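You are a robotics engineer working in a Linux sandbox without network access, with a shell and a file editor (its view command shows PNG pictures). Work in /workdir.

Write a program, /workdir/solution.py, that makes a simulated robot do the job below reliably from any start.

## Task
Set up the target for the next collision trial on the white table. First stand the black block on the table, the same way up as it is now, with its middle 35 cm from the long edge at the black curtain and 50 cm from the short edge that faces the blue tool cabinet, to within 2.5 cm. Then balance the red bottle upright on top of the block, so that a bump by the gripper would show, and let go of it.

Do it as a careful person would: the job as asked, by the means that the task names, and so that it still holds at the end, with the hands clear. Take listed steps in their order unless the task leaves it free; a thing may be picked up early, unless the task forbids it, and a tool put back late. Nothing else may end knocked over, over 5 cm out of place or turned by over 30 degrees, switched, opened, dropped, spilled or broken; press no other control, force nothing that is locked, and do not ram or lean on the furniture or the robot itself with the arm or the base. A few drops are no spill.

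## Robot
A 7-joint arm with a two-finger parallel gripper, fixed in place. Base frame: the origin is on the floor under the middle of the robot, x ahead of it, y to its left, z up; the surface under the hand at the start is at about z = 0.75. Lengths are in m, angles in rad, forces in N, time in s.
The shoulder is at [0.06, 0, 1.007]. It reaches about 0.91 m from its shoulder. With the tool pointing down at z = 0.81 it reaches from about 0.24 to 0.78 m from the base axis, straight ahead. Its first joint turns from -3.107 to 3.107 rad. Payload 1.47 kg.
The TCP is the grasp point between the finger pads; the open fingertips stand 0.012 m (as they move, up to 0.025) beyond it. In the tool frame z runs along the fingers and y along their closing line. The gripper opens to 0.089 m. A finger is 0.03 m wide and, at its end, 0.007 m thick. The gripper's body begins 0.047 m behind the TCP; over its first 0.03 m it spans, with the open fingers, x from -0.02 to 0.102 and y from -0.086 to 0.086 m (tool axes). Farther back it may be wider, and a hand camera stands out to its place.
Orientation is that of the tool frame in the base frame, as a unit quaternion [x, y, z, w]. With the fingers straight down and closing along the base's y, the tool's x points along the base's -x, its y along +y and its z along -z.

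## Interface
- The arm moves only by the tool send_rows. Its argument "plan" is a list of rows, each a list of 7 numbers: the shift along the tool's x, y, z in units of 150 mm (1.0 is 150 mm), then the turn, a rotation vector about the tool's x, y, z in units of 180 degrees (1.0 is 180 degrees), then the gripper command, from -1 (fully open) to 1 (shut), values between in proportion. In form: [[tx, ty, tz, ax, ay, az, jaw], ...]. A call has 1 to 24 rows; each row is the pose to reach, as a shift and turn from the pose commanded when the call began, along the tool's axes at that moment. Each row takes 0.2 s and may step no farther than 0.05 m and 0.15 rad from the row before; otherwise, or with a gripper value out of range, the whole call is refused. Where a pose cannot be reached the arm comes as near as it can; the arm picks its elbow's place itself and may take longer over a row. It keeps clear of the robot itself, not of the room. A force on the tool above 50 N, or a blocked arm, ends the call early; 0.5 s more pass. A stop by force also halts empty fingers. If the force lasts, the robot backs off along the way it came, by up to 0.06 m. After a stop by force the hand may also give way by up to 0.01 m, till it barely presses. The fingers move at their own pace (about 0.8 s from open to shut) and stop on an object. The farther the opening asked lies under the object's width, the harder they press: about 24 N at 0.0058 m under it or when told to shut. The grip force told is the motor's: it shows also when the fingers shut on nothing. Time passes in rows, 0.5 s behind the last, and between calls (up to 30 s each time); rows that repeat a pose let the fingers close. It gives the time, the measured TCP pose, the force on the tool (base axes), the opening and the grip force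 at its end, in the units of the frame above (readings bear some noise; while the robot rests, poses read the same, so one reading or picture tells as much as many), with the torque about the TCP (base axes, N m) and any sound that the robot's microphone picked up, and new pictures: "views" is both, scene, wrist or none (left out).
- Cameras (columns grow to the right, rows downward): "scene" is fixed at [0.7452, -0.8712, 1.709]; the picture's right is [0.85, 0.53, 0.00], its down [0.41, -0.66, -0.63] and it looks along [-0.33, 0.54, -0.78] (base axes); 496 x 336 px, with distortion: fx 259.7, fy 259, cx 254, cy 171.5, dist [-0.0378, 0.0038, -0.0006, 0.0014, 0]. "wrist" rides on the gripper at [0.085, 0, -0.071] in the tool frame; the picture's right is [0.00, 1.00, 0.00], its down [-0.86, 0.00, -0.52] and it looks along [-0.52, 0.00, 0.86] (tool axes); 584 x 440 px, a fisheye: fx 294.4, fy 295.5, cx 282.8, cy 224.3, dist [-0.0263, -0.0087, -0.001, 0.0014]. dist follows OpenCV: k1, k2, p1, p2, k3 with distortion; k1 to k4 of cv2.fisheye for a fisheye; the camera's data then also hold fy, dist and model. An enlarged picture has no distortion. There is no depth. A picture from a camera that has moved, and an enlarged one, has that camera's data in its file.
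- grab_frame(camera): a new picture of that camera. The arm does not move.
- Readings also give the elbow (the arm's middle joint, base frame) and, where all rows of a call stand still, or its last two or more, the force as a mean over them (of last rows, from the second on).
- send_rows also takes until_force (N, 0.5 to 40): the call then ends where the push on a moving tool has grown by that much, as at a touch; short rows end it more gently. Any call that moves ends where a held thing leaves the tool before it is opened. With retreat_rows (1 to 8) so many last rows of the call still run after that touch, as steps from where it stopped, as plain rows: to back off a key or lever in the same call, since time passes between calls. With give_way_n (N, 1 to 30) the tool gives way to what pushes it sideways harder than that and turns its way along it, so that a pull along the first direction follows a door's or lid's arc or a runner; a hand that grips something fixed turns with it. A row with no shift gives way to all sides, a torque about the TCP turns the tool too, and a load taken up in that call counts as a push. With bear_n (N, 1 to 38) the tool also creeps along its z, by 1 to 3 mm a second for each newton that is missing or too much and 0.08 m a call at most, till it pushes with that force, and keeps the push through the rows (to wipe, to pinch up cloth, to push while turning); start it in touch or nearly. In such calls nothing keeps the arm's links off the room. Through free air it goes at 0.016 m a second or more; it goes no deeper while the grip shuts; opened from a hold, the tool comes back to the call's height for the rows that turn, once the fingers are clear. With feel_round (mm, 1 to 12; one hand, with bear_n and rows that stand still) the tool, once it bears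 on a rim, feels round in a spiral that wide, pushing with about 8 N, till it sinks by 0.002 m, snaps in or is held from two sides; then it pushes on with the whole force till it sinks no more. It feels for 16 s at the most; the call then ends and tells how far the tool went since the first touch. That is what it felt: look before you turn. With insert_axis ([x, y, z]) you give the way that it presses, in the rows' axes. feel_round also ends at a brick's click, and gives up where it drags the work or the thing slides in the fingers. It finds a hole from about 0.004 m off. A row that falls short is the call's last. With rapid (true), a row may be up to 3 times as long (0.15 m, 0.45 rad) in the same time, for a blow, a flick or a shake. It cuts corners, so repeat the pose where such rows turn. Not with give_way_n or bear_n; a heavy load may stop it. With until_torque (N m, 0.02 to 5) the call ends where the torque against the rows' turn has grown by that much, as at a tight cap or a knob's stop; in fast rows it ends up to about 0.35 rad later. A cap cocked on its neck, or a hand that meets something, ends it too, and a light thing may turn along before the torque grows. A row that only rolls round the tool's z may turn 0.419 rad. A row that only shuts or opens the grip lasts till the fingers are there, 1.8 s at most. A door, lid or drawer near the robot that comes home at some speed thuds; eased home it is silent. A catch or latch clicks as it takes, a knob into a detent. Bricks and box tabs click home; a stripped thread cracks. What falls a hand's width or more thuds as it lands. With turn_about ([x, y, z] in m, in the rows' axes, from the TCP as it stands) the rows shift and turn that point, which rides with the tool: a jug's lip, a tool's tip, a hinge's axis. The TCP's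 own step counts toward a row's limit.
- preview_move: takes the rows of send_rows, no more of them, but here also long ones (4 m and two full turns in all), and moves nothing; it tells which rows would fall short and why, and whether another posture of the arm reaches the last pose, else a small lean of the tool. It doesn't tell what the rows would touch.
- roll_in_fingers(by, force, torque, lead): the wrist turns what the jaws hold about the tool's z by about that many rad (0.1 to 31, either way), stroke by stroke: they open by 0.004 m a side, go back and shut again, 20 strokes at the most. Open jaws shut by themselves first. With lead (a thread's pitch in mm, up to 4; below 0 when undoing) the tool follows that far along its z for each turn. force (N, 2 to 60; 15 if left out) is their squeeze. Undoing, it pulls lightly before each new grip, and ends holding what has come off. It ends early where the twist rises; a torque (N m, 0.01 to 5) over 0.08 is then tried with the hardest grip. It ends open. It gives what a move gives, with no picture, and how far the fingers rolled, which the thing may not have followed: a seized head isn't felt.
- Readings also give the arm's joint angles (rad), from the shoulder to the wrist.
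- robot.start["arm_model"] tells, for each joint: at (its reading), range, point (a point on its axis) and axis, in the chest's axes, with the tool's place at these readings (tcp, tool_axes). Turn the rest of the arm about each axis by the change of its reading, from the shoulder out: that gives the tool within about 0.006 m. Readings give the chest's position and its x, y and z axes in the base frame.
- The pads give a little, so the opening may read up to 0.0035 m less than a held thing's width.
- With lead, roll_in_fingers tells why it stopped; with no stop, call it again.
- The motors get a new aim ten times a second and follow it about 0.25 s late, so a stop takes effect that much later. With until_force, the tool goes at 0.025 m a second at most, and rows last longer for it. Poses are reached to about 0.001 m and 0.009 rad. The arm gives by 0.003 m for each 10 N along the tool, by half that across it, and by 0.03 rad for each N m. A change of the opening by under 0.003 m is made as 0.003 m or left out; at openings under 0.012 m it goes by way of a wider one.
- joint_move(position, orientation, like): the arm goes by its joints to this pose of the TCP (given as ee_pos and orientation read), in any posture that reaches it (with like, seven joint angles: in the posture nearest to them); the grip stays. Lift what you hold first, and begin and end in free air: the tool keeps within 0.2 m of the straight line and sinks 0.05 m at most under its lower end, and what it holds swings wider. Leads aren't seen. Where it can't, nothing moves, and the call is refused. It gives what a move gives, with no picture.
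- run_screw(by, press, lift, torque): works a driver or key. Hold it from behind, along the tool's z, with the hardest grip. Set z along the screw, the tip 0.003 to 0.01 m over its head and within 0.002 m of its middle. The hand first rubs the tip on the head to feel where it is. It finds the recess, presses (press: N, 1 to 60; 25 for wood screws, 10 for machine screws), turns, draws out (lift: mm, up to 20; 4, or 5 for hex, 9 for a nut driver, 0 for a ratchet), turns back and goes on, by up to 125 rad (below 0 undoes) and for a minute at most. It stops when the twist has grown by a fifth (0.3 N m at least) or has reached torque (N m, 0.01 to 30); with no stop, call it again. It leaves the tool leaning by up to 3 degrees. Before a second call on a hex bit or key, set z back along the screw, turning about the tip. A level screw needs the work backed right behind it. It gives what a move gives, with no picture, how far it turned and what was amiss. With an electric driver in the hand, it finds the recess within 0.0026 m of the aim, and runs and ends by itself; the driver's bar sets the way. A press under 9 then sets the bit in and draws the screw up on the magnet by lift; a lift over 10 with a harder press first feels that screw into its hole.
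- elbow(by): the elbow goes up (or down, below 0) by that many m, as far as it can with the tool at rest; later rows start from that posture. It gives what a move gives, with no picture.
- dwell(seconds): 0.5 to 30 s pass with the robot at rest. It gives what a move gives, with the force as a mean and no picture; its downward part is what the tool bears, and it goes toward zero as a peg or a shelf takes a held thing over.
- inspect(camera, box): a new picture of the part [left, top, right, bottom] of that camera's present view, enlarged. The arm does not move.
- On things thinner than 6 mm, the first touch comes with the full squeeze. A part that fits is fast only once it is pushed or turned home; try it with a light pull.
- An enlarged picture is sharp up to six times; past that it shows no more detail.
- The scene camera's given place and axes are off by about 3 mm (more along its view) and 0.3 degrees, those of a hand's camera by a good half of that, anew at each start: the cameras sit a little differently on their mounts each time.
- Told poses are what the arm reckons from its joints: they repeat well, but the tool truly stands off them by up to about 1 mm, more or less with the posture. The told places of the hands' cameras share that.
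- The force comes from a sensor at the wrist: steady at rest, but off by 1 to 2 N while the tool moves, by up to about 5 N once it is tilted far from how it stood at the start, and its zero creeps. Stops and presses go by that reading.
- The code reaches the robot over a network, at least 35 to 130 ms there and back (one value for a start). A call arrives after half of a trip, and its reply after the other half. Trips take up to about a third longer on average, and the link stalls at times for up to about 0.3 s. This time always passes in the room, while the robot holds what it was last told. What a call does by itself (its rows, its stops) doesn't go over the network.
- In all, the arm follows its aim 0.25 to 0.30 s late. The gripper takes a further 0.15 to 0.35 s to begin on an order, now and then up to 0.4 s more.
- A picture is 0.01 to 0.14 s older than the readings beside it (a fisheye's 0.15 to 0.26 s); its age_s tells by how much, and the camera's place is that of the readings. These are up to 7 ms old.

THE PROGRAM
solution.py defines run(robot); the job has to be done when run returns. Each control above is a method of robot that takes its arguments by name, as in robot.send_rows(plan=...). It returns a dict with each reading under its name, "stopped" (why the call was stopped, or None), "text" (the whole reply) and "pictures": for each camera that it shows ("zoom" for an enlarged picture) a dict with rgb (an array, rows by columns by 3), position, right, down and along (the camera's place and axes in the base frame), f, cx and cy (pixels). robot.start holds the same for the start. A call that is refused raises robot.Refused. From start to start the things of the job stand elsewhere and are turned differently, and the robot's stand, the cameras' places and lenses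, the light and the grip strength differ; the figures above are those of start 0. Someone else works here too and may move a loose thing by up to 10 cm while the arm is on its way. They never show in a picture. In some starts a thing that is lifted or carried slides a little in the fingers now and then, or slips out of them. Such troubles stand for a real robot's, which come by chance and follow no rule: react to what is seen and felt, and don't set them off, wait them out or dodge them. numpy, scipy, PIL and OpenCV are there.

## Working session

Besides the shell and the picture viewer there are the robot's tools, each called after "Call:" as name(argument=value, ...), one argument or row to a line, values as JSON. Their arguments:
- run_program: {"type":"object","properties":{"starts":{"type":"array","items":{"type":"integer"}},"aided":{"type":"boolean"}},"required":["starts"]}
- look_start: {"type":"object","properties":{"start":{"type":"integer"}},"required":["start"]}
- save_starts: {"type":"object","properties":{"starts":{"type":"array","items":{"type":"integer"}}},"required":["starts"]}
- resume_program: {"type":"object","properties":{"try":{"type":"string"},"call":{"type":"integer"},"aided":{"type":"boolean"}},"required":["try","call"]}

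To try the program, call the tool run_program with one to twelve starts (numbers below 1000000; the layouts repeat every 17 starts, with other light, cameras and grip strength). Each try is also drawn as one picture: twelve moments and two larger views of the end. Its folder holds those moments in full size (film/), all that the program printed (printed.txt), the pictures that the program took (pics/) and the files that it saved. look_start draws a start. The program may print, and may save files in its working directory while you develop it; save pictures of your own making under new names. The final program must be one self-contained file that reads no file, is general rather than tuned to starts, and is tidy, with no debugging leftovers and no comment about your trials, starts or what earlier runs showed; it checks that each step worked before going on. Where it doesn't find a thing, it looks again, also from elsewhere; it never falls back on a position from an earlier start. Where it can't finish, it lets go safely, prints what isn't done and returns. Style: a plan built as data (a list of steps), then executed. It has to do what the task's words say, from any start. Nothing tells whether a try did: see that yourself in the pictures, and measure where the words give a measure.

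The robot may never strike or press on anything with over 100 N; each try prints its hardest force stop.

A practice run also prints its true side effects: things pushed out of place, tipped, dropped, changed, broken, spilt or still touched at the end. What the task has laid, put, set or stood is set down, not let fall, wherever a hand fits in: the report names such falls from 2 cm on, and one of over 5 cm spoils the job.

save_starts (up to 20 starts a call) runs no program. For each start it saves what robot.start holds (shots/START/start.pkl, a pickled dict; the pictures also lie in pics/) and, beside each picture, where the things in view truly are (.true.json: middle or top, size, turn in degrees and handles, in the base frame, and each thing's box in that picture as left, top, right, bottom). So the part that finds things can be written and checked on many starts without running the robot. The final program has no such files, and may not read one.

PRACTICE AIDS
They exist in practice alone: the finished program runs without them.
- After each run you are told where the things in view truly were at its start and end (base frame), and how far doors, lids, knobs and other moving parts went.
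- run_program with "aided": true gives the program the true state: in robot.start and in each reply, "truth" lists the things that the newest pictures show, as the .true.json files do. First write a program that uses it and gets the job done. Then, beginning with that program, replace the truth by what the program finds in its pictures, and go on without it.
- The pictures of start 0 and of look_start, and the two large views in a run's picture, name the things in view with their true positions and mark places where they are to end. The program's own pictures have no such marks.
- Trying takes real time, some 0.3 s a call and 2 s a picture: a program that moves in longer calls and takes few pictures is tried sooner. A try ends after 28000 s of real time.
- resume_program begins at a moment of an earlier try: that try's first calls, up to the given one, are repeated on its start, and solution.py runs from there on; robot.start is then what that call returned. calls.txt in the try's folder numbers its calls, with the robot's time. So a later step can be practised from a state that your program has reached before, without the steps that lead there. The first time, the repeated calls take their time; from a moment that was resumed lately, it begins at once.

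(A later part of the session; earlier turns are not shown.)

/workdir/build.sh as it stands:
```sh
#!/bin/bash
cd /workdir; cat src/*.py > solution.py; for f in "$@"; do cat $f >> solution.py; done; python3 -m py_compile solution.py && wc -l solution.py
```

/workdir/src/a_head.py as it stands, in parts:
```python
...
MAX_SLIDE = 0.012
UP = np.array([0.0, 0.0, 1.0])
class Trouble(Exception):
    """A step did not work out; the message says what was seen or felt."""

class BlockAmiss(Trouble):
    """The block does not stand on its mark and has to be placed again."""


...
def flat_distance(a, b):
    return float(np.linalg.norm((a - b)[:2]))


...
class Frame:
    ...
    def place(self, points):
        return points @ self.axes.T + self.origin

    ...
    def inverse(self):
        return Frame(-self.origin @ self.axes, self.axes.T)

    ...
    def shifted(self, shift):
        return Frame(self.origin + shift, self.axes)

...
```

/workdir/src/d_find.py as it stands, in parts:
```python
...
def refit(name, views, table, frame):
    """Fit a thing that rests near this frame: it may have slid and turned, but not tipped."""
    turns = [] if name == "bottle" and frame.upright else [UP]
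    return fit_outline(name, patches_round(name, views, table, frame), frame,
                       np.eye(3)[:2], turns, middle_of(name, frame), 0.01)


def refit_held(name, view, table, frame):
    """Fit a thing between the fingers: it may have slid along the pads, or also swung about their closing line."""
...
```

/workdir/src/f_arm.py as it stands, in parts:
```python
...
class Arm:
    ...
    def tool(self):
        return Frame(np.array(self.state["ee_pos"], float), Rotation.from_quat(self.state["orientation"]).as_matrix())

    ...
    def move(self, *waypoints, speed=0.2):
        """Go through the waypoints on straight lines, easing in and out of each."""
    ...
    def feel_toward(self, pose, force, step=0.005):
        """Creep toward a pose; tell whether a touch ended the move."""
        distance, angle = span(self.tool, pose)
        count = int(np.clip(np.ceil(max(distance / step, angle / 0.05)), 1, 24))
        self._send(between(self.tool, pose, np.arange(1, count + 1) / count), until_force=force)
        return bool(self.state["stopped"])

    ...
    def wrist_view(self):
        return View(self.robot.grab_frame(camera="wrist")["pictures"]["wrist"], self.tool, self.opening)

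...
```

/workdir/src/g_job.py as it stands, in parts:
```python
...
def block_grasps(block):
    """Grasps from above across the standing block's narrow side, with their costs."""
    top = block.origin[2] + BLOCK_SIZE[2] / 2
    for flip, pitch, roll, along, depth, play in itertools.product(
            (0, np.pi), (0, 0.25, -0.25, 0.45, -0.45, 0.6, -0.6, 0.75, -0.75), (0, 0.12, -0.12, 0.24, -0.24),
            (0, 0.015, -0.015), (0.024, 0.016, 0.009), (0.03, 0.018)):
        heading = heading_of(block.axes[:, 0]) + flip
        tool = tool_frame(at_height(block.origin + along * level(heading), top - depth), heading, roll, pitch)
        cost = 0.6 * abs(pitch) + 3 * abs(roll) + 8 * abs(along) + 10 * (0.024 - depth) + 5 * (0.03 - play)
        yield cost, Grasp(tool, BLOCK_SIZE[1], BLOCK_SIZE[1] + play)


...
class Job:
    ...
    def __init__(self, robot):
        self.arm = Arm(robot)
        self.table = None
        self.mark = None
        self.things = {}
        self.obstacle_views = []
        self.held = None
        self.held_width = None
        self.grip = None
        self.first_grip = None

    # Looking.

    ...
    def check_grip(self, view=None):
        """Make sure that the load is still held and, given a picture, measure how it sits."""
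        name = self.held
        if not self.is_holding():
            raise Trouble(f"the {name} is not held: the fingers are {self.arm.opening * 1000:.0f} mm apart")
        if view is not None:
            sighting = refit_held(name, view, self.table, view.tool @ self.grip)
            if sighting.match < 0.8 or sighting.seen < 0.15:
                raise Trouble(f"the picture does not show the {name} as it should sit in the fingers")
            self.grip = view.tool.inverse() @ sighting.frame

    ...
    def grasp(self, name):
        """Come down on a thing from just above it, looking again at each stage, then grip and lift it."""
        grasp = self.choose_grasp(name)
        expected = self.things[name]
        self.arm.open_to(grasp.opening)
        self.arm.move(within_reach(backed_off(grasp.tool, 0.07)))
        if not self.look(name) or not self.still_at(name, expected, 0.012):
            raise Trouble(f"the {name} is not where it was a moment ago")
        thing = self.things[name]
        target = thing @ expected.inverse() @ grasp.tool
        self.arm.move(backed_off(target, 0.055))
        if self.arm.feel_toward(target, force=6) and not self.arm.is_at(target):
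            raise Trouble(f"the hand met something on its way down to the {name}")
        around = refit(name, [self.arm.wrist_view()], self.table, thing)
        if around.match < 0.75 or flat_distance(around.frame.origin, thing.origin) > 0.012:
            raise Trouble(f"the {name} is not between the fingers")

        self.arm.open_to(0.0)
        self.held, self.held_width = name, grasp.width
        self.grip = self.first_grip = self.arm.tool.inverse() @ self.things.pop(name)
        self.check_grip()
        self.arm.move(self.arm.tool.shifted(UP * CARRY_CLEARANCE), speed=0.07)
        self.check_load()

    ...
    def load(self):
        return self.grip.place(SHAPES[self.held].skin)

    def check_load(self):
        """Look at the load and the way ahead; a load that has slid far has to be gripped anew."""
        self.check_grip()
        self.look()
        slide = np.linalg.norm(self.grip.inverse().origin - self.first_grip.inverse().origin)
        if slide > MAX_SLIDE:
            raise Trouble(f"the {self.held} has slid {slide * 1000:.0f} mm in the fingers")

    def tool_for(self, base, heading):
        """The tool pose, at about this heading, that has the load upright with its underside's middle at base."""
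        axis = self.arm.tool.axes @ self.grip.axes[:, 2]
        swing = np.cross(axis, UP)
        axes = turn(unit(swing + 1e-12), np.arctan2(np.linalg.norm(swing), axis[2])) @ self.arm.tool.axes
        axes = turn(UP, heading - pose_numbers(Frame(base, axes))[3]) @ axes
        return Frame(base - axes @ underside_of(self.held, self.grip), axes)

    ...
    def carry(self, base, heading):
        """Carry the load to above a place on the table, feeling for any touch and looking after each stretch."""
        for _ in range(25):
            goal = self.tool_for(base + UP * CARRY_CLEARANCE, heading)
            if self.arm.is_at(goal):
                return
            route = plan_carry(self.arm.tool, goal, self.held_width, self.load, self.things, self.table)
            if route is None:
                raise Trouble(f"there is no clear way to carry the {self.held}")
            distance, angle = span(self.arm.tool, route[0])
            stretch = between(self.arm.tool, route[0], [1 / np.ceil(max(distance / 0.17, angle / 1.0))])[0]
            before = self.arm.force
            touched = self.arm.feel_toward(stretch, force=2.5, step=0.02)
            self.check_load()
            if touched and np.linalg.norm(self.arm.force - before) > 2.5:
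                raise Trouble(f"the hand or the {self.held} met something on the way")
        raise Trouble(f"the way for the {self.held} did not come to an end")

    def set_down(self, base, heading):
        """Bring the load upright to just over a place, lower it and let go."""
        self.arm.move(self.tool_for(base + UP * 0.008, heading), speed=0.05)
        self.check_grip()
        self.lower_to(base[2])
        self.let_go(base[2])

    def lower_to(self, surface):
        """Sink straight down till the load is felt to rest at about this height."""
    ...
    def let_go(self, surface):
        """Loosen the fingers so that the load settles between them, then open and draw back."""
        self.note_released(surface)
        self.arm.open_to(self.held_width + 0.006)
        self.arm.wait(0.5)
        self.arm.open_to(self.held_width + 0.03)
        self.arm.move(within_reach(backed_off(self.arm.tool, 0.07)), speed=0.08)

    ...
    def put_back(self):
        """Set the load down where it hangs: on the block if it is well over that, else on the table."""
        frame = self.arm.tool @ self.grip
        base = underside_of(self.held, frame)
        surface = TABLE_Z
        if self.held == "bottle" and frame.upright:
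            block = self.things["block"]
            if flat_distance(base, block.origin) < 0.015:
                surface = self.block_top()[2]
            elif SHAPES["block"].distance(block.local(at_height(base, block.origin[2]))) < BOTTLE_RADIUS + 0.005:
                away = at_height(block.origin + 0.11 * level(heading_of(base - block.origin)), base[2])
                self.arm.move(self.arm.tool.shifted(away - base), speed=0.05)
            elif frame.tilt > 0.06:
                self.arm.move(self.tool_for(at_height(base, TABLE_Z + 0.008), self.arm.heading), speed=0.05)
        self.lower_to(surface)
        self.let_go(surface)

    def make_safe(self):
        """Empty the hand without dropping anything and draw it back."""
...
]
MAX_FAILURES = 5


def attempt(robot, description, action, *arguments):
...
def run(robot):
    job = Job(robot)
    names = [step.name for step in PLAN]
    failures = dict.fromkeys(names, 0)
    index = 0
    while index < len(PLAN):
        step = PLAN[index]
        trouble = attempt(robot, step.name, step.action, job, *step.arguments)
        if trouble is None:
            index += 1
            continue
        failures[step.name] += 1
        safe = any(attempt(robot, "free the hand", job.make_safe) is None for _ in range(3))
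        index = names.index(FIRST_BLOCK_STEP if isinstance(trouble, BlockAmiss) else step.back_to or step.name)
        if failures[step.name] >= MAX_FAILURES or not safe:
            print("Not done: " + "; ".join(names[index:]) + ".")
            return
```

Call:
run_program(
  starts=[1,3,4,0,14,15],
  aided=true,
)

```text
start 1: the program ran to its end; ended at 175 s after 114 calls; force stops 0; side effects: none; picture: runs/008_start1/film.png
truly, at the start (base frame, m): block middle [0.33, -0.482, 0.788], turned 92.0 degrees; white table top [0.535, 0.0, 0.75], turned 90.0 degrees; drink bottle middle [0.313, 0.334, 0.867], turned -59.0 degrees; drink bottle cap middle [0.313, 0.334, 0.978], turned -59.0 degrees; cardboard flap middle [0.379, 0.163, 0.814], turned to -0.0 degrees (shut 0.0, open 150.0); cardboard obstacle middle [0.381, 0.04, 0.85], turned 91.0 degrees
truly, at the end (base frame, m): block middle [0.602, 0.103, 0.788], turned 92.0 degrees; white table top [0.535, 0.0, 0.75], turned 90.0 degrees; drink bottle middle [0.603, 0.105, 0.943], turned -58.0 degrees; drink bottle cap middle [0.603, 0.105, 1.053], turned -58.0 degrees; cardboard flap middle [0.379, 0.163, 0.814], turned to -0.0 degrees (shut 0.0, open 150.0); cardboard obstacle middle [0.381, 0.04, 0.85], turned 91.0 degrees
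truly, parts that move: cardboard flap turns from 0 (shut) to 150 (open) degrees: -0 at the start, -0 to -0 on the way, -0 at the end; depth camera turns from 5 (shut) to -20 (open) degrees: 5 at the start, 5 to 5 on the way, 5 at the end
[54.4] Could not stand the block on its mark: the block has slid 41 mm in the fingers.
[86.0] Could not stand the block on its mark: the block has slid 42 mm in the fingers.
[175.1] Done: the block stands 2 mm from its mark, the bottle 2 mm from the block's middle.

start 3: the program ran to its end; ended at 173 s after 110 calls; force stops 0; side effects: none; picture: runs/008_start3/film.png
truly, at the start (base frame, m): block middle [0.419, -0.419, 0.788], turned 92.0 degrees; white table top [0.485, -0.05, 0.75], turned 90.0 degrees; drink bottle middle [0.423, 0.446, 0.867], turned -170.0 degrees; cardboard obstacle middle [0.331, -0.159, 0.85], turned 92.0 degrees; cardboard flap middle [0.329, -0.036, 0.814], turned to -0.0 degrees (shut 0.0, open 150.0)
truly, at the end (base frame, m): block middle [0.553, 0.052, 0.788], turned 91.0 degrees; white table top [0.485, -0.05, 0.75], turned 90.0 degrees; drink bottle middle [0.554, 0.054, 0.943], turned -171.0 degrees; drink bottle cap middle [0.554, 0.054, 1.053], turned -171.0 degrees; cardboard flap middle [0.329, -0.036, 0.814], turned to -0.0 degrees (shut 0.0, open 150.0)
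truly, parts that move: cardboard flap turns from 0 (shut) to 150 (open) degrees: -0 at the start, -0 to -0 on the way, -0 at the end; depth camera turns from 5 (shut) to -20 (open) degrees: 5 at the start, 5 to 5 on the way, 5 at the end
[44.0] Could not stand the block on its mark: the block has slid 43 mm in the fingers.
[72.7] Could not stand the block on its mark: the block has slid 39 mm in the fingers.
[172.9] Done: the block stands 3 mm from its mark, the bottle 3 mm from the block's middle.

start 4: the program ran to its end; ended at 188 s after 127 calls; force stops 0; side effects: none; picture: runs/008_start4/film.png
truly, at the start (base frame, m): block middle [0.016, -0.549, 0.788], turned 47.0 degrees; white table top [0.343, -0.414, 0.75], turned 45.0 degrees; drink bottle middle [0.606, -0.079, 0.867], turned 34.0 degrees; drink bottle cap middle [0.606, -0.079, 0.978], turned 34.0 degrees; cardboard flap middle [0.282, -0.253, 0.814], turned to -0.0 degrees (shut 0.0, open 150.0); cardboard obstacle middle [0.197, -0.342, 0.85], turned 46.0 degrees
truly, at the end (base frame, m): block middle [0.462, -0.387, 0.788], turned 46.0 degrees; white table top [0.343, -0.414, 0.75], turned 45.0 degrees; drink bottle middle [0.463, -0.387, 0.943], turned 34.0 degrees; drink bottle cap middle [0.463, -0.387, 1.053], turned 34.0 degrees; cardboard flap middle [0.282, -0.253, 0.814], turned to -0.0 degrees (shut 0.0, open 150.0); cardboard obstacle middle [0.197, -0.342, 0.85], turned 46.0 degrees
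truly, parts that move: cardboard flap turns from 0 (shut) to 150 (open) degrees: -0 at the start, -0 to -0 on the way, -0 at the end; depth camera turns from 5 (shut) to -20 (open) degrees: 5 at the start, 5 to 5 on the way, 5 at the end
[30.8] Could not pick up the block: the block has slid 41 mm in the fingers.
[54.8] Could not pick up the block: the block has slid 40 mm in the fingers.
[103.2] Could not stand the block on its mark: the block has slid 43 mm in the fingers.
[188.4] Done: the block stands 3 mm from its mark, the bottle 1 mm from the block's middle.

start 0: the program ran to its end; ended at 195 s after 129 calls; force stops 0; side effects: none; picture: runs/008_start0/film.png
truly, at the start (base frame, m): block middle [0.362, -0.383, 0.788], turned 92.0 degrees; white table top [0.485, -0.05, 0.75], turned 90.0 degrees; drink bottle middle [0.347, 0.341, 0.867], turned -174.0 degrees; cardboard obstacle middle [0.331, -0.012, 0.85], turned 92.0 degrees
truly, at the end (base frame, m): block middle [0.55, 0.052, 0.788], turned 91.0 degrees; white table top [0.485, -0.05, 0.75], turned 90.0 degrees; drink bottle middle [0.549, 0.052, 0.943], turned -176.0 degrees; drink bottle cap middle [0.549, 0.052, 1.053], turned -176.0 degrees; cardboard flap middle [0.329, 0.111, 0.814], turned to -0.0 degrees (shut 0.0, open 150.0); cardboard obstacle middle [0.331, -0.012, 0.85], turned 92.0 degrees
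truly, parts that move: cardboard flap turns from 0 (shut) to 150 (open) degrees: -0 at the start, -0 to -0 on the way, -0 at the end; depth camera turns from 5 (shut) to -20 (open) degrees: 5 at the start, 5 to 5 on the way, 5 at the end
[36.0] Could not stand the block on its mark: the block has slid 35 mm in the fingers.
[68.6] Could not stand the block on its mark: the block has slid 36 mm in the fingers.
[94.9] Could not stand the block on its mark: the block has slid 36 mm in the fingers.
[194.7] Done: the block stands 1 mm from its mark, the bottle 0 mm from the block's middle.

start 14: the program ran to its end; ended at 150 s after 91 calls; force stops 0; side effects: none; picture: runs/008_start14/film.png
truly, at the start (base frame, m): block middle [-0.003, -0.563, 0.788], turned 47.0 degrees; white table top [0.343, -0.414, 0.75], turned 45.0 degrees; drink bottle middle [0.34, -0.094, 0.867], turned 1.0 degrees; cardboard obstacle middle [0.17, -0.368, 0.85], turned 46.0 degrees; cardboard flap middle [0.255, -0.28, 0.814], turned to -0.0 degrees (shut 0.0, open 150.0)
truly, at the end (base frame, m): block middle [0.464, -0.392, 0.788], turned 47.0 degrees; white table top [0.343, -0.414, 0.75], turned 45.0 degrees; drink bottle middle [0.468, -0.391, 0.943], turned 1.0 degrees; drink bottle cap middle [0.468, -0.391, 1.053], turned 1.0 degrees; cardboard flap middle [0.255, -0.28, 0.814], turned to -0.0 degrees (shut 0.0, open 150.0)
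truly, parts that move: cardboard flap turns from 0 (shut) to 150 (open) degrees: -0 at the start, -0 to -0 on the way, -0 at the end; depth camera turns from 5 (shut) to -20 (open) degrees: 5 at the start, 5 to 5 on the way, 5 at the end
[40.6] Could not stand the block on its mark: the block has slid 43 mm in the fingers.
[43.6] Could not free the hand: the block is not held: the fingers are 35 mm apart.
[46.2] Could not free the hand: the move ended early (stopped in row 3: the held thing left the tool; the commanded pose is now the measured one).
[149.7] Done: the block stands 3 mm from its mark, the bottle 3 mm from the block's middle.

start 15: the program ran to its end; ended at 221 s after 167 calls; force stops 0; side effects: block was let fall 3 cm into its place; picture: runs/008_start15/film.png
truly, at the start (base frame, m): block middle [0.176, -0.436, 0.788], turned 47.0 degrees; white table top [0.378, -0.449, 0.75], turned 45.0 degrees; drink bottle middle [0.605, -0.168, 0.867], turned -12.0 degrees; drink bottle cap middle [0.605, -0.168, 0.978], turned -12.0 degrees; cardboard flap middle [0.469, -0.137, 0.814], turned to -0.0 degrees (shut 0.0, open 150.0); cardboard obstacle middle [0.384, -0.226, 0.85], turned 46.0 degrees; depth camera middle [0.394, 0.175, 0.783], turned to 5.0 degrees (shut 5.0, open -20.0)
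truly, at the end (base frame, m): block middle [0.355, -0.497, 0.788], turned 45.0 degrees; white table top [0.378, -0.449, 0.75], turned 45.0 degrees; drink bottle middle [0.605, -0.168, 0.867], turned -12.0 degrees; cardboard obstacle middle [0.384, -0.226, 0.85], turned 46.0 degrees; cardboard flap middle [0.469, -0.137, 0.814], turned to -0.0 degrees (shut 0.0, open 150.0); drink bottle cap middle [0.605, -0.168, 0.978], turned -12.0 degrees
truly, parts that move: cardboard flap turns from 0 (shut) to 150 (open) degrees: -0 at the start, -0 to -0 on the way, -0 at the end; depth camera turns from 5 (shut) to -20 (open) degrees: 5 at the start, 5 to 5 on the way, 5 at the end
[31.7] Could not pick up the block: the block has slid 30 mm in the fingers.
[57.5] Could not stand the block on its mark: the block has slid 45 mm in the fingers.
[82.2] Could not stand the block on its mark: the block has slid 45 mm in the fingers.
[105.3] Could not pick up the block: the block has slid 31 mm in the fingers.
[134.5] Could not stand the block on its mark: the block has slid 47 mm in the fingers.
[158.3] Could not pick up the block: the block has slid 45 mm in the fingers.
[184.3] Could not stand the block on its mark: the block has slid 49 mm in the fingers.
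[211.3] Could not stand the block on its mark: the block has slid 43 mm in the fingers.
[221.2] Not done: make room at the mark; pick up the block; stand the block on its mark; check the block; pick up the bottle; bring the bottle to the block; balance the bottle on the block; check the target.
```

```bash
cd /workdir; for s in 15 0; do echo == $s; grep -E 'send_rows|refit_held|>>|dwell' runs/008_start$s/log.txt | sed -e 's/ q\[.*el1\.[0-9]*//' | cut -c1-170 | awk '/w0.05[0-3]|refit_held|>>/' | head -70; done
```

```text
== 15
  #22 t29.9 send_rows 1 [0.176, -0.4367, 0.8023] w0.0507 F[0.0, -0.1, 0.3] 
  #23 t31.7 send_rows 6 [0.1761, -0.4369, 0.8369] w0.0507 F[-0.1, -0.2, -2.6] 
      refit_held block [0.174, -0.436, 0.793] h137 tilt0.0 m0.98 s0.81 TRUE [0.175, -0.436, 0.8] tilt0
>> Could not pick up the block: the block has slid 30 mm in the fingers.
  #25 t33.5 dwell 0 [0.176, -0.4369, 0.837] w0.0507 F[-0.1, -0.4, -2.7] 
  #26 t35.6 send_rows 10 [0.1764, -0.437, 0.8252] w0.0507 F[0.1, 0.1, -2.3] stopped in row 8: the force on the tool changed by as much as was asked; the commanded pose no
  #40 t54.0 send_rows 1 [0.1761, -0.4373, 0.8025] w0.0507 F[0.1, -0.7, 0.1] 
  #41 t55.8 send_rows 6 [0.1761, -0.4369, 0.8371] w0.0507 F[0.1, -0.3, -3.0] 
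      refit_held block [0.175, -0.438, 0.816] h136 tilt0.0 m0.97 s0.63 TRUE [0.175, -0.436, 0.822] tilt0
  #43 t57.5 send_rows 5 [0.1847, -0.4402, 0.839] w0.052 F[1.0, -0.1, 0.4] stopped in row 1: the force on the tool changed by as much as was asked; the commanded pose now 
      refit_held block [0.185, -0.441, 0.779] h136 tilt0.2 m0.99 s0.95 TRUE [0.186, -0.441, 0.788] tilt0
>> Could not stand the block on its mark: the block has slid 45 mm in the fingers.
  #45 t59.4 dwell 0 [0.1847, -0.4401, 0.8385] w0.0507 F[1.0, 1.9, 2.9] 
  #46 t60.4 send_rows 3 [0.1846, -0.44, 0.8385] w0.0507 F[0.0, 0.2, 0.7] stopped in row 3: the force on the tool changed by as much as was asked; the commanded pose now l
  #60 t78.8 send_rows 1 [0.1857, -0.4422, 0.8021] w0.0507 F[0.6, -0.6, -0.1] 
  #61 t80.6 send_rows 6 [0.1857, -0.442, 0.8375] w0.0507 F[0.2, -0.2, -3.0] 
      refit_held block [0.185, -0.443, 0.817] h135 tilt0.2 m0.98 s0.64 TRUE [0.185, -0.442, 0.823] tilt0
  #63 t82.2 send_rows 9 [0.1914, -0.4441, 0.8382] w0.0517 F[0.4, -0.2, -0.3] stopped in row 1: the force on the tool changed by as much as was asked; the commanded pose n
      refit_held block [0.193, -0.446, 0.779] h135 tilt0.0 m0.98 s0.96 TRUE [0.194, -0.446, 0.788] tilt0
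>> Could not stand the block on its mark: the block has slid 45 mm in the fingers.
  #65 t84.0 dwell 0 [0.1911, -0.444, 0.8384] w0.0507 F[0.2, -0.4, 0.0] 
  #66 t85.0 send_rows 4 [0.1911, -0.4439, 0.8384] w0.0507 F[0.1, -0.5, 0.1] stopped in row 2: the force on the tool changed by as much as was asked; the commanded pose no
  #80 t103.6 send_rows 1 [0.1951, -0.4477, 0.8023] w0.0507 F[0.2, -0.7, -0.1] 
  #81 t105.3 send_rows 6 [0.1946, -0.4473, 0.8372] w0.0507 F[0.2, -0.4, -2.9] 
      refit_held block [0.192, -0.447, 0.792] h135 tilt0.0 m0.98 s0.86 TRUE [0.194, -0.446, 0.8] tilt0
>> Could not pick up the block: the block has slid 31 mm in the fingers.
  #83 t107.2 dwell 0 [0.1946, -0.4473, 0.837] w0.0507 F[0.2, -0.5, -2.8] 
  #84 t109.4 send_rows 10 [0.1947, -0.4477, 0.825] w0.0507 F[0.3, -0.2, -2.4] stopped in row 9: the force on the tool changed by as much as was asked; the commanded pose 
  #98 t127.9 send_rows 1 [0.1947, -0.4497, 0.8022] w0.0507 F[0.4, 0.0, -0.1] 
  #99 t129.7 send_rows 6 [0.1943, -0.4498, 0.8371] w0.0507 F[0.2, -0.3, -2.9] 
      refit_held block [0.192, -0.449, 0.818] h135 tilt0.0 m0.97 s0.63 TRUE [0.192, -0.448, 0.823] tilt0
  #101 t134.5 send_rows 9 [0.2776, -0.4771, 0.8412] w0.0517 F[0.5, -0.2, 0.0] stopped in row 6: the force on the tool changed by as much as was asked; the commanded pose 
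      refit_held block [0.277, -0.476, 0.78] h135 tilt0.2 m0.97 s0.98 TRUE [0.278, -0.476, 0.788] tilt0
>> Could not stand the block on its mark: the block has slid 47 mm in the fingers.
  #118 t155.7 send_rows 1 [0.2788, -0.4783, 0.8023] w0.0507 F[-0.1, 0.1, 0.7] 
  #119 t158.3 send_rows 6 [0.2784, -0.479, 0.8392] w0.0507 F[0.8, -0.5, 1.6] 
      refit_held block [0.277, -0.479, 0.78] h136 tilt0.1 m0.97 s0.97 TRUE [0.279, -0.479, 0.788] tilt0
>> Could not pick up the block: the block has slid 45 mm in the fingers.
  #121 t160.2 dwell 0 [0.2784, -0.479, 0.8392] w0.0507 F[1.0, -0.9, 2.2] 
  #122 t161.2 send_rows 4 [0.2781, -0.4784, 0.8392] w0.0507 F[0.4, -0.1, -1.2] stopped in row 3: the force on the tool changed by as much as was asked; the commanded pose
  #136 t179.7 send_rows 1 [0.2793, -0.4811, 0.8016] w0.0507 F[0.0, -0.3, 0.6] 
  #137 t181.4 send_rows 6 [0.2794, -0.4818, 0.8367] w0.0507 F[0.6, -0.2, -2.9] 
      refit_held block [0.277, -0.481, 0.817] h135 tilt0.0 m0.97 s0.69 TRUE [0.278, -0.48, 0.823] tilt0
  #139 t184.3 send_rows 4 [0.3118, -0.5042, 0.8419] w0.0517 F[0.3, -0.6, -0.1] stopped in row 4: the force on the tool changed by as much as was asked; the commanded pose
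      refit_held block [0.315, -0.506, 0.779] h135 tilt0.1 m0.98 s0.98 TRUE [0.316, -0.507, 0.788] tilt0
>> Could not stand the block on its mark: the block has slid 49 mm in the fingers.
  #156 t206.8 send_rows 1 [0.3169, -0.5089, 0.8023] w0.0507 F[0.5, -0.2, 0.7] 
  #157 t208.6 send_rows 6 [0.3168, -0.5097, 0.8373] w0.0507 F[0.3, -0.4, -3.0] 
      refit_held block [0.315, -0.51, 0.815] h136 tilt0.2 m0.98 s0.71 TRUE [0.315, -0.508, 0.823] tilt0
  #159 t211.3 send_rows 5 [0.3509, -0.4935, 0.8389] w0.0517 F[0.7, 0.1, 0.0] stopped in row 3: the force on the tool changed by as much as was asked; the commanded pose n
      refit_held block [0.354, -0.498, 0.782] h136 tilt0.3 m0.97 s0.96 TRUE [0.355, -0.497, 0.788] tilt0
>> Could not stand the block on its mark: the block has slid 43 mm in the fingers.
  #161 t213.1 dwell 0 [0.3509, -0.4936, 0.8391] w0.0507 F[1.3, 2.1, 2.5] 
  #162 t214.2 send_rows 5 [0.351, -0.4935, 0.8391] w0.0507 F[1.4, 0.1, 0.3] stopped in row 3: the force on the tool changed by as much as was asked; the commanded pose no
>> Not done: make room at the mark; pick up the block; stand the block on its mark; check the block; pick up the bottle; bring the bottle to the block; balance the bottle
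== 0
  #23 t30.1 send_rows 1 [0.3655, -0.3839, 0.8024] w0.0507 F[0.8, -0.3, -0.1] 
  #24 t31.9 send_rows 6 [0.3653, -0.3838, 0.837] w0.0507 F[0.1, 0.2, -3.0] 
      refit_held block [0.367, -0.385, 0.824] h2 tilt0.0 m0.97 s0.63 TRUE [0.362, -0.384, 0.823] tilt0
  #26 t36.0 send_rows 6 [0.4096, -0.3385, 0.838] w0.0519 F[0.1, 0.7, 0.5] stopped in row 4: the force on the tool changed by as much as was asked; the commanded pose now 
      refit_held block [0.412, -0.339, 0.788] h2 tilt0.0 m0.98 s0.95 TRUE [0.409, -0.338, 0.788] tilt0
>> Could not stand the block on its mark: the block has slid 35 mm in the fingers.
  #28 t37.9 dwell 0 [0.4096, -0.3383, 0.838] w0.0507 F[-0.2, 1.2, 2.6] 
  #29 t39.1 send_rows 8 [0.4096, -0.3383, 0.838] w0.0507 F[0.6, 0.2, 0.5] stopped in row 3: the force on the tool changed by as much as was asked; the commanded pose now 
  #43 t58.5 send_rows 1 [0.4119, -0.3389, 0.8016] w0.0507 F[0.2, -0.2, -0.1] 
  #44 t60.4 send_rows 6 [0.4115, -0.3393, 0.8367] w0.0507 F[0.2, -0.2, -3.0] 
      refit_held block [0.413, -0.34, 0.824] h2 tilt0.0 m0.97 s0.65 TRUE [0.408, -0.339, 0.823] tilt0
  #46 t65.6 send_rows 6 [0.4823, -0.2633, 0.8371] w0.0507 F[0.2, 0.2, -2.7] 
      refit_held block [0.484, -0.265, 0.823] h2 tilt0.0 m0.97 s0.65 TRUE [0.479, -0.264, 0.823] tilt0
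  #48 t68.6 send_rows 9 [0.4908, -0.2259, 0.8381] w0.0519 F[0.2, 1.0, 0.6] stopped in row 3: the force on the tool changed by as much as was asked; the commanded pose now
      refit_held block [0.491, -0.227, 0.789] h2 tilt0.1 m0.98 s0.95 TRUE [0.488, -0.226, 0.788] tilt0
>> Could not stand the block on its mark: the block has slid 36 mm in the fingers.
  #50 t70.5 dwell 0 [0.4909, -0.2258, 0.8381] w0.0507 F[-0.5, 0.6, 2.5] 
  #51 t71.6 send_rows 8 [0.4908, -0.2258, 0.8381] w0.0507 F[0.6, 0.1, 0.5] stopped in row 3: the force on the tool changed by as much as was asked; the commanded pose now
  #65 t91.2 send_rows 1 [0.4911, -0.2264, 0.8023] w0.0507 F[0.0, 0.1, 0.0] 
  #66 t93.0 send_rows 6 [0.491, -0.2268, 0.8375] w0.0507 F[0.2, 0.1, -2.9] 
      refit_held block [0.493, -0.228, 0.824] h2 tilt0.0 m0.97 s0.65 TRUE [0.488, -0.227, 0.823] tilt0
  #68 t94.9 send_rows 8 [0.4935, -0.2148, 0.8378] w0.0519 F[0.0, 0.6, 0.0] stopped in row 2: the force on the tool changed by as much as was asked; the commanded pose now
      refit_held block [0.494, -0.216, 0.788] h2 tilt0.0 m0.98 s0.96 TRUE [0.491, -0.214, 0.788] tilt0
>> Could not stand the block on its mark: the block has slid 36 mm in the fingers.
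  #70 t96.8 dwell 0 [0.4939, -0.215, 0.8376] w0.0507 F[-0.7, 1.1, 2.5] 
  #71 t98.0 send_rows 8 [0.4939, -0.215, 0.8376] w0.0507 F[0.3, 0.2, 0.5] stopped in row 3: the force on the tool changed by as much as was asked; the commanded pose now 
  #85 t117.0 send_rows 1 [0.4943, -0.2164, 0.8026] w0.0507 F[2.0, 1.5, 2.3] 
  #86 t118.8 send_rows 6 [0.4942, -0.2167, 0.837] w0.0507 F[-0.1, 0.1, -3.1] 
      refit_held block [0.495, -0.218, 0.823] h2 tilt0.0 m0.98 s0.65 TRUE [0.491, -0.217, 0.822] tilt0
  #88 t125.3 send_rows 7 [0.5225, -0.0813, 0.8366] w0.0507 F[-0.1, -0.2, -2.8] 
      refit_held block [0.524, -0.083, 0.824] h2 tilt0.0 m0.97 s0.64 TRUE [0.519, -0.081, 0.822] tilt0
  #90 t131.8 send_rows 7 [0.5516, 0.0529, 0.8347] w0.0507 F[-0.1, -0.1, -2.7] 
      refit_held block [0.553, 0.051, 0.821] h2 tilt0.0 m0.97 s0.66 TRUE [0.548, 0.052, 0.82] tilt0
  #92 t134.0 send_rows 6 [0.5521, 0.0522, 0.8102] w0.0507 F[-0.1, 0.0, -2.7] 
  #93 t135.9 send_rows 12 [0.5526, 0.0524, 0.8028] w0.0507 F[-0.1, -0.1, -2.3] stopped in row 6: the force on the tool changed by as much as was asked; the commanded pose
      refit_held bottle [0.35, 0.339, 0.9] h0 tilt0.1 m0.99 s0.79 TRUE [0.347, 0.34, 0.898] tilt0
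      refit_held bottle [0.451, 0.254, 0.899] h0 tilt0.0 m0.99 s0.80 TRUE [0.449, 0.256, 0.896] tilt0
      refit_held bottle [0.55, 0.171, 0.901] h0 tilt0.1 m0.99 s0.82 TRUE [0.547, 0.173, 0.899] tilt0
      refit_held bottle [0.549, 0.172, 0.901] h0 tilt0.1 m0.99 s0.82 TRUE [0.547, 0.173, 0.899] tilt0
      refit_held bottle [0.552, 0.051, 0.963] h0 tilt0.1 m0.99 s0.82 TRUE [0.549, 0.052, 0.962] tilt0
>> Done: the block stands 1 mm from its mark, the bottle 0 mm from the block's middle.
```

```bash
cd /workdir; python3 - <<'E'
import pickle,glob
for s in (15,0,1,3,4,14):
    ff=[]
    for p in sorted(glob.glob(f'runs/008_start{s}/p*.pkl')):
        st=pickle.load(open(p,'rb'))['state']
        if st['finger_force']>1: ff.append((st['time'],st['width'],st['finger_force']))
    print(s,ff[:3],ff[-2:])
for s in (2,6,7,8,9,11,12,13,27):
    ff=[]
    for p in sorted(glob.glob(f'runs/007_start{s}/p*.pkl')):
        st=pickle.load(open(p,'rb'))['state']
        if st['finger_force']>1: ff.append((st['time'],st['width'],st['finger_force']))
    print(s,ff[:2],ff[-1:])
E
sed -n 20,40p runs/008_start15/calls.txt | cut -c1-220
```

```text
15 [(31.7, 0.0507, 27.0), (55.8, 0.0507, 27.4), (80.6, 0.0507, 26.7)] [(181.4, 0.0507, 27.2), (208.6, 0.0507, 27.2)]
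0 [(31.9, 0.0507, 23.7), (60.4, 0.0507, 23.5), (65.6, 0.0507, 23.6)] [(175.7, 0.0328, 24.3), (180.3, 0.0328, 23.7)]
1 [(31.0, 0.0508, 27.5), (38.4, 0.0508, 27.5), (45.0, 0.0508, 28.0)] [(157.5, 0.0333, 27.6), (161.7, 0.0333, 27.7)]
3 [(30.9, 0.0508, 26.2), (34.7, 0.0508, 25.4), (42.1, 0.0508, 26.1)] [(154.8, 0.0332, 25.5), (159.0, 0.0332, 25.9)]
4 [(30.8, 0.0507, 19.9), (54.8, 0.0507, 19.8), (78.1, 0.0507, 19.7)] [(170.8, 0.0325, 19.5), (175.1, 0.0325, 19.2)]
14 [(31.4, 0.0507, 19.8), (38.5, 0.0507, 19.5), (65.1, 0.0507, 19.8)] [(131.0, 0.0328, 20.0), (135.1, 0.0328, 19.5)]
2 [(34.5, 0.0507, 24.3), (37.5, 0.0507, 23.5)] [(83.0, 0.0333, 23.9)]
6 [(39.1, 0.0508, 27.7), (43.4, 0.0508, 27.8)] [(88.5, 0.0328, 28.1)]
7 [(38.9, 0.0508, 24.1), (42.6, 0.0508, 23.8)] [(82.2, 0.0328, 24.1)]
8 [(36.3, 0.0507, 27.6), (43.0, 0.0507, 27.5)] [(96.9, 0.0333, 27.7)]
9 [(37.3, 0.0508, 27.6), (40.5, 0.0508, 27.9)] [(79.2, 0.0329, 28.2)]
11 [(36.8, 0.0515, 24.3), (40.2, 0.0515, 23.6)] [(81.0, 0.0331, 24.1)]
12 [(38.2, 0.0508, 27.9), (41.9, 0.0508, 28.0)] [(82.0, 0.0327, 28.2)]
13 [(37.7, 0.0509, 27.9), (40.9, 0.0509, 27.7)] [(85.0, 0.0327, 28.0)]
27 [(39.4, 0.0508, 24.7), (43.5, 0.0508, 24.7)] [(87.3, 0.0327, 25.0)]
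20 27.5 s send_rows
21 27.6 s grab_frame
22 29.9 s send_rows
23 31.7 s send_rows
24 31.8 s grab_frame
25 33.5 s dwell
26 35.6 s send_rows
27 37.2 s send_rows
28 38.2 s dwell
29 39.4 s send_rows
30 41.6 s send_rows
31 42.8 s send_rows
32 44.4 s send_rows
33 44.4 s grab_frame
34 45.9 s send_rows
35 47.7 s send_rows
36 47.7 s grab_frame
37 49.1 s send_rows
38 51.9 s send_rows
39 51.9 s grab_frame
40 54.0 s send_rows
```

```bash
cd /workdir; python3 - <<'E'
def sub(p,*pairs):
    s=open(p).read()
    for a,b in pairs:
        assert s.count(a)==1,(s.count(a),a)
        s=s.replace(a,b)
    open(p,'w').write(s)
sub('src/a_head.py',('''class BlockAmiss(Trouble):''','''class Slipped(Trouble):
    """The load has slid in the fingers or left them and has to be picked up again."""


class BlockAmiss(Trouble):'''))
sub('src/g_job.py',
("(0, 0.015, -0.015), (0.024, 0.016, 0.009), (0.03, 0.018)):","(0, 0.015, -0.015), (0.034, 0.025, 0.016, 0.009), (0.03, 0.018)):"),
("10 * (0.024 - depth)","10 * (0.034 - depth)"),
("""        self.first_grip = None
""","""        self.first_grip = None
        self.sight_offset = np.zeros(3)
"""),
('''            raise Trouble(f"the {name} is not held: the''','''            raise Slipped(f"the {name} is not held: the'''),
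("self.grip = view.tool.inverse() @ sighting.frame","self.grip = (view.tool.inverse() @ sighting.frame).shifted(self.sight_offset)"),
('''        around = refit(name, [self.arm.wrist_view()], self.table, thing)
        if around.match < 0.75 or flat_distance(around.frame.origin, thing.origin) > 0.012:
            raise Trouble(f"the {name} is not between the fingers")

''','''        around = refit_held(name, self.arm.wrist_view(), self.table, thing)
        if around.match < 0.75 or np.linalg.norm(around.frame.origin - thing.origin) > 0.02:
            raise Trouble(f"the {name} is not between the fingers")
        # The thing still rests at a known height, so any height error of this fit is the camera's.
        self.sight_offset = (thing.origin[2] - around.frame.origin[2]) * UP @ self.arm.tool.axes

'''),
('''raise Trouble(f"the {self.held} has slid''','''raise Slipped(f"the {self.held} has slid'''),
('''        """Carry the load to above a place on the table, feeling for any touch and looking after each stretch."""''',
 '''        """Carry the load to above a place on the table in short stretches, checking it after each."""'''),
('''            before = self.arm.force
            touched = self.arm.feel_toward(stretch, force=2.5, step=0.02)
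            self.check_load()
            if touched and np.linalg.norm(self.arm.force - before) > 2.5:
                raise Trouble(f"the hand or the {self.held} met something on the way")
''','''            self.arm.move(stretch, speed=0.12)
            self.check_load()
'''),
('''        self.arm.move(self.tool_for(base + UP * 0.008, heading), speed=0.05)
        self.check_grip()
        self.lower_to(base[2])
''','''        over = self.tool_for(base + UP * 0.008, heading)
        if self.arm.feel_toward(over, force=3.5) and self.arm.tool.origin[2] > over.origin[2] + MAX_SLIDE:
            raise Slipped(f"the {self.held} touched something well before the hand was down")
        self.check_grip()
        self.lower_to(base[2])
'''),
('''        self.lower_to(surface)
        self.let_go(surface)

    def make_safe''','''        if self.arm.tool.place(self.load)[:, 2].min() > surface + 0.004:
            self.lower_to(surface)
        self.let_go(surface)

    def make_safe'''),
("MAX_FAILURES = 5\n","MAX_FAILURES = 5\nMAX_SLIPS = 30\n"),
('''    failures = dict.fromkeys(names, 0)
    index = 0
''','''    failures = dict.fromkeys(names, 0)
    index = slips = 0
'''),
('''        failures[step.name] += 1
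''','''        if isinstance(trouble, Slipped):
            slips += 1
        else:
            failures[step.name] += 1
'''),
("if failures[step.name] >= MAX_FAILURES or not safe:","if failures[step.name] >= MAX_FAILURES or slips >= MAX_SLIPS or not safe:"),
)
E
./build.sh devtail.py; grep -n -A14 'slid 43' runs/008_start14/log.txt | sed -e 's/ q\[.*el1\.[0-9]*//' | cut -c1-200;  grep -B5 'slid 43' runs/008_start14/log.txt | sed -e 's/ q\[.*el1\.[0-9]*//' | cut -c1-200
```

```text
1423 solution.py
40:>> Could not stand the block on its mark: the block has slid 43 mm in the fingers.
41-  #30 t42.5 dwell 0 [0.1254, -0.6467, 0.8476] w0.0447 F[0.0, 1.6, 3.1] 
42-  #31 t43.6 send_rows 6 [0.1253, -0.6472, 0.8501] w0.0348 F[0.0, 2.3, 5.1] stopped in row 3: the force on the tool changed by as much as was asked; the commanded pose now lies on the row's line, as
43->> Could not free the hand: the block is not held: the fingers are 35 mm apart.
44-  #32 t45.2 dwell 0 [0.1255, -0.6467, 0.8498] w0.0 F[0.4, 0.6, 5.4] 
45-  #33 t46.2 send_rows 7 [0.1252, -0.6466, 0.8753] w0.0 F[0.2, 0.2, 0.8] stopped in row 3: the held thing left the tool; the commanded pose is now the measured one
46->> Could not free the hand: the move ended early (stopped in row 3: the held thing left the tool; the commanded pose is now the measured one).
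47-  #34 t47.8 dwell 0 [0.1251, -0.6463, 0.8751] w0.0 F[0.2, 0.1, 0.2] 
48-  #35 t49.8 send_rows 7 [0.1257, -0.6466, 0.9451] w0.0 F[0.2, -0.1, 0.2] 
49-  #36 t51.7 send_rows 1 [0.1258, -0.6466, 0.9449] w0.0884 F[0.2, 0.0, 0.3] 
50-  #37 t53.0 send_rows 3 [0.1241, -0.6454, 0.9628] w0.0884 F[0.0, -0.2, 0.3] 
51-  #38 picture ['wrist']
52-      search obstacle [0.167, -0.362, 0.75] h49 tilt0.0 m0.74 s0.22 TRUE [0.17, -0.368, 0.85] tilt0
53-      refit block [0.126, -0.648, 0.788] h138 tilt0.0 m0.97 s0.92 TRUE [0.124, -0.646, 0.788] tilt0
54-      refit bottle [0.338, -0.092, 0.869] h0 tilt0.0 m0.97 s0.32 TRUE [0.34, -0.094, 0.867] tilt0
  #27 picture ['wrist']
      refit_held block [0.111, -0.658, 0.817] h137 tilt0.0 m0.98 s0.76 TRUE [0.11, -0.656, 0.824] tilt0
  #28 t40.6 send_rows 8 [0.1249, -0.6469, 0.8471] w0.0507 F[0.1, 0.3, 0.3] stopped in row 2: the force on the tool changed by as much as was asked; the commanded pose now lies on the row's line, as fa
  #29 picture ['wrist']
      refit_held block [0.124, -0.646, 0.783] h137 tilt0.2 m0.97 s0.97 TRUE [0.124, -0.646, 0.788] tilt0
>> Could not stand the block on its mark: the block has slid 43 mm in the fingers.
```

Call:
run_program(
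  starts=[15,0,4,14,5,16],
  aided=true,
)

```text
start 15: the program ran to its end; ended at 88 s after 68 calls; force stops 0; side effects: none; picture: runs/009_start15/film.png
truly, at the start (base frame, m): block middle [0.176, -0.436, 0.788], turned 47.0 degrees; white table top [0.378, -0.449, 0.75], turned 45.0 degrees; drink bottle middle [0.605, -0.168, 0.867], turned -12.0 degrees; drink bottle cap middle [0.605, -0.168, 0.978], turned -12.0 degrees; cardboard flap middle [0.469, -0.137, 0.814], turned to -0.0 degrees (shut 0.0, open 150.0); cardboard obstacle middle [0.384, -0.226, 0.85], turned 46.0 degrees; depth camera middle [0.394, 0.175, 0.783], turned to 5.0 degrees (shut 5.0, open -20.0)
truly, at the end (base frame, m): block middle [0.497, -0.428, 0.788], turned 46.0 degrees; white table top [0.378, -0.449, 0.75], turned 45.0 degrees; drink bottle middle [0.5, -0.426, 0.943], turned -12.0 degrees; drink bottle cap middle [0.5, -0.426, 1.053], turned -12.0 degrees; cardboard obstacle middle [0.384, -0.226, 0.85], turned 46.0 degrees; cardboard flap middle [0.469, -0.137, 0.814], turned to -0.0 degrees (shut 0.0, open 150.0)
truly, parts that move: cardboard flap turns from 0 (shut) to 150 (open) degrees: -0 at the start, -0 to -0 on the way, -0 at the end; depth camera turns from 5 (shut) to -20 (open) degrees: 5 at the start, 5 to 5 on the way, 5 at the end
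[88.0] Done: the block stands 3 mm from its mark, the bottle 3 mm from the block's middle.

start 0: the program ran to its end; ended at 102 s after 71 calls; force stops 0; side effects: none; picture: runs/009_start0/film.png
truly, at the start (base frame, m): block middle [0.362, -0.383, 0.788], turned 92.0 degrees; white table top [0.485, -0.05, 0.75], turned 90.0 degrees; drink bottle middle [0.347, 0.341, 0.867], turned -174.0 degrees; cardboard obstacle middle [0.331, -0.012, 0.85], turned 92.0 degrees
truly, at the end (base frame, m): block middle [0.548, 0.052, 0.788], turned 91.0 degrees; white table top [0.485, -0.05, 0.75], turned 90.0 degrees; drink bottle middle [0.548, 0.052, 0.943], turned -176.0 degrees; drink bottle cap middle [0.548, 0.052, 1.053], turned -176.0 degrees; cardboard flap middle [0.329, 0.111, 0.814], turned to -0.0 degrees (shut 0.0, open 150.0); cardboard obstacle middle [0.331, -0.012, 0.85], turned 92.0 degrees
truly, parts that move: cardboard flap turns from 0 (shut) to 150 (open) degrees: -0 at the start, -0 to -0 on the way, -0 at the end; depth camera turns from 5 (shut) to -20 (open) degrees: 5 at the start, 5 to 5 on the way, 5 at the end
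[101.9] Done: the block stands 3 mm from its mark, the bottle 1 mm from the block's middle.

start 4: the program ran to its end; ended at 119 s after 88 calls; force stops 0; side effects: none; picture: runs/009_start4/film.png
truly, at the start (base frame, m): block middle [0.016, -0.549, 0.788], turned 47.0 degrees; white table top [0.343, -0.414, 0.75], turned 45.0 degrees; drink bottle middle [0.606, -0.079, 0.867], turned 34.0 degrees; drink bottle cap middle [0.606, -0.079, 0.978], turned 34.0 degrees; cardboard flap middle [0.282, -0.253, 0.814], turned to -0.0 degrees (shut 0.0, open 150.0); cardboard obstacle middle [0.197, -0.342, 0.85], turned 46.0 degrees
truly, at the end (base frame, m): block middle [0.462, -0.389, 0.788], turned 47.0 degrees; white table top [0.343, -0.414, 0.75], turned 45.0 degrees; drink bottle middle [0.464, -0.39, 0.943], turned 34.0 degrees; drink bottle cap middle [0.464, -0.39, 1.053], turned 34.0 degrees; cardboard flap middle [0.282, -0.253, 0.814], turned to -0.0 degrees (shut 0.0, open 150.0); cardboard obstacle middle [0.197, -0.342, 0.85], turned 46.0 degrees
truly, parts that move: cardboard flap turns from 0 (shut) to 150 (open) degrees: -0 at the start, -0 to -0 on the way, -0 at the end; depth camera turns from 5 (shut) to -20 (open) degrees: 5 at the start, 5 to 5 on the way, 5 at the end
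[42.2] Could not stand the block on its mark: the block has slid 38 mm in the fingers.
[119.3] Done: the block stands 3 mm from its mark, the bottle 3 mm from the block's middle.

start 14: the program ran to its end; ended at 141 s after 97 calls; force stops 0; side effects: none; picture: runs/009_start14/film.png
truly, at the start (base frame, m): block middle [-0.003, -0.563, 0.788], turned 47.0 degrees; white table top [0.343, -0.414, 0.75], turned 45.0 degrees; drink bottle middle [0.34, -0.094, 0.867], turned 1.0 degrees; cardboard obstacle middle [0.17, -0.368, 0.85], turned 46.0 degrees; cardboard flap middle [0.255, -0.28, 0.814], turned to -0.0 degrees (shut 0.0, open 150.0)
truly, at the end (base frame, m): block middle [0.463, -0.391, 0.788], turned 46.0 degrees; white table top [0.343, -0.414, 0.75], turned 45.0 degrees; drink bottle middle [0.467, -0.39, 0.943], turned 1.0 degrees; drink bottle cap middle [0.467, -0.39, 1.053], turned 1.0 degrees; cardboard flap middle [0.255, -0.28, 0.814], turned to -0.0 degrees (shut 0.0, open 150.0)
truly, parts that move: cardboard flap turns from 0 (shut) to 150 (open) degrees: -0 at the start, -0 to -0 on the way, -0 at the end; depth camera turns from 5 (shut) to -20 (open) degrees: 5 at the start, 5 to 5 on the way, 5 at the end
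[34.1] Could not pick up the block: the move ended early (stopped in row 6: the held thing left the tool; the commanded pose is now the measured one).
[66.1] Could not stand the block on its mark: the move ended early (stopped in row 10: the held thing left the tool; the commanded pose is now the measured one).
[141.3] Done: the block stands 3 mm from its mark, the bottle 3 mm from the block's middle.

start 5: the program ran to its end; ended at 127 s after 91 calls; force stops 0; side effects: none; picture: runs/009_start5/film.png
truly, at the start (base frame, m): block middle [0.124, -0.359, 0.788], turned 47.0 degrees; white table top [0.307, -0.449, 0.75], turned 45.0 degrees; drink bottle middle [0.52, -0.05, 0.867], turned 148.0 degrees; cardboard obstacle middle [0.321, -0.218, 0.85], turned 46.0 degrees; cardboard flap middle [0.406, -0.13, 0.814], turned to -0.0 degrees (shut 0.0, open 150.0)
truly, at the end (base frame, m): block middle [0.426, -0.422, 0.788], turned 47.0 degrees; white table top [0.307, -0.449, 0.75], turned 45.0 degrees; drink bottle middle [0.426, -0.424, 0.943], turned 148.0 degrees; drink bottle cap middle [0.426, -0.424, 1.053], turned 148.0 degrees; cardboard obstacle middle [0.321, -0.218, 0.85], turned 46.0 degrees
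truly, parts that move: cardboard flap turns from 0 (shut) to 150 (open) degrees: -0 at the start, -0 to -0 on the way, -0 at the end; depth camera turns from 5 (shut) to -20 (open) degrees: 5 at the start, 5 to 5 on the way, 5 at the end
[38.5] Could not stand the block on its mark: the block has slid 13 mm in the fingers.
[126.9] Done: the block stands 2 mm from its mark, the bottle 2 mm from the block's middle.

start 16: the program ran to its end; ended at 175 s after 122 calls; force stops 0; side effects: none; picture: runs/009_start16/film.png
truly, at the start (base frame, m): block middle [0.343, -0.54, 0.788], turned 92.0 degrees; white table top [0.485, -0.1, 0.75], turned 90.0 degrees; drink bottle middle [0.532, 0.285, 0.867], turned -51.0 degrees
truly, at the end (base frame, m): block middle [0.552, 0.003, 0.788], turned 91.0 degrees; white table top [0.485, -0.1, 0.75], turned 90.0 degrees; drink bottle middle [0.553, 0.004, 0.943], turned -50.0 degrees; drink bottle cap middle [0.553, 0.004, 1.053], turned -50.0 degrees; cardboard flap middle [0.331, 0.048, 0.814], turned to -0.0 degrees (shut 0.0, open 150.0); cardboard obstacle middle [0.332, -0.074, 0.85], turned 91.0 degrees
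truly, parts that move: cardboard flap turns from 0 (shut) to 150 (open) degrees: -0 at the start, -0 to -0 on the way, -0 at the end; left table drawer slides from 0 (shut) to 330 (open) mm: 0 at the start, 0 to 0 on the way, 0 at the end
[38.1] Could not stand the block on its mark: the block has slid 47 mm in the fingers.
[65.0] Could not stand the block on its mark: the block has slid 39 mm in the fingers.
[91.7] Could not stand the block on its mark: the block has slid 44 mm in the fingers.
[175.0] Done: the block stands 2 mm from its mark, the bottle 2 mm from the block's middle.
```

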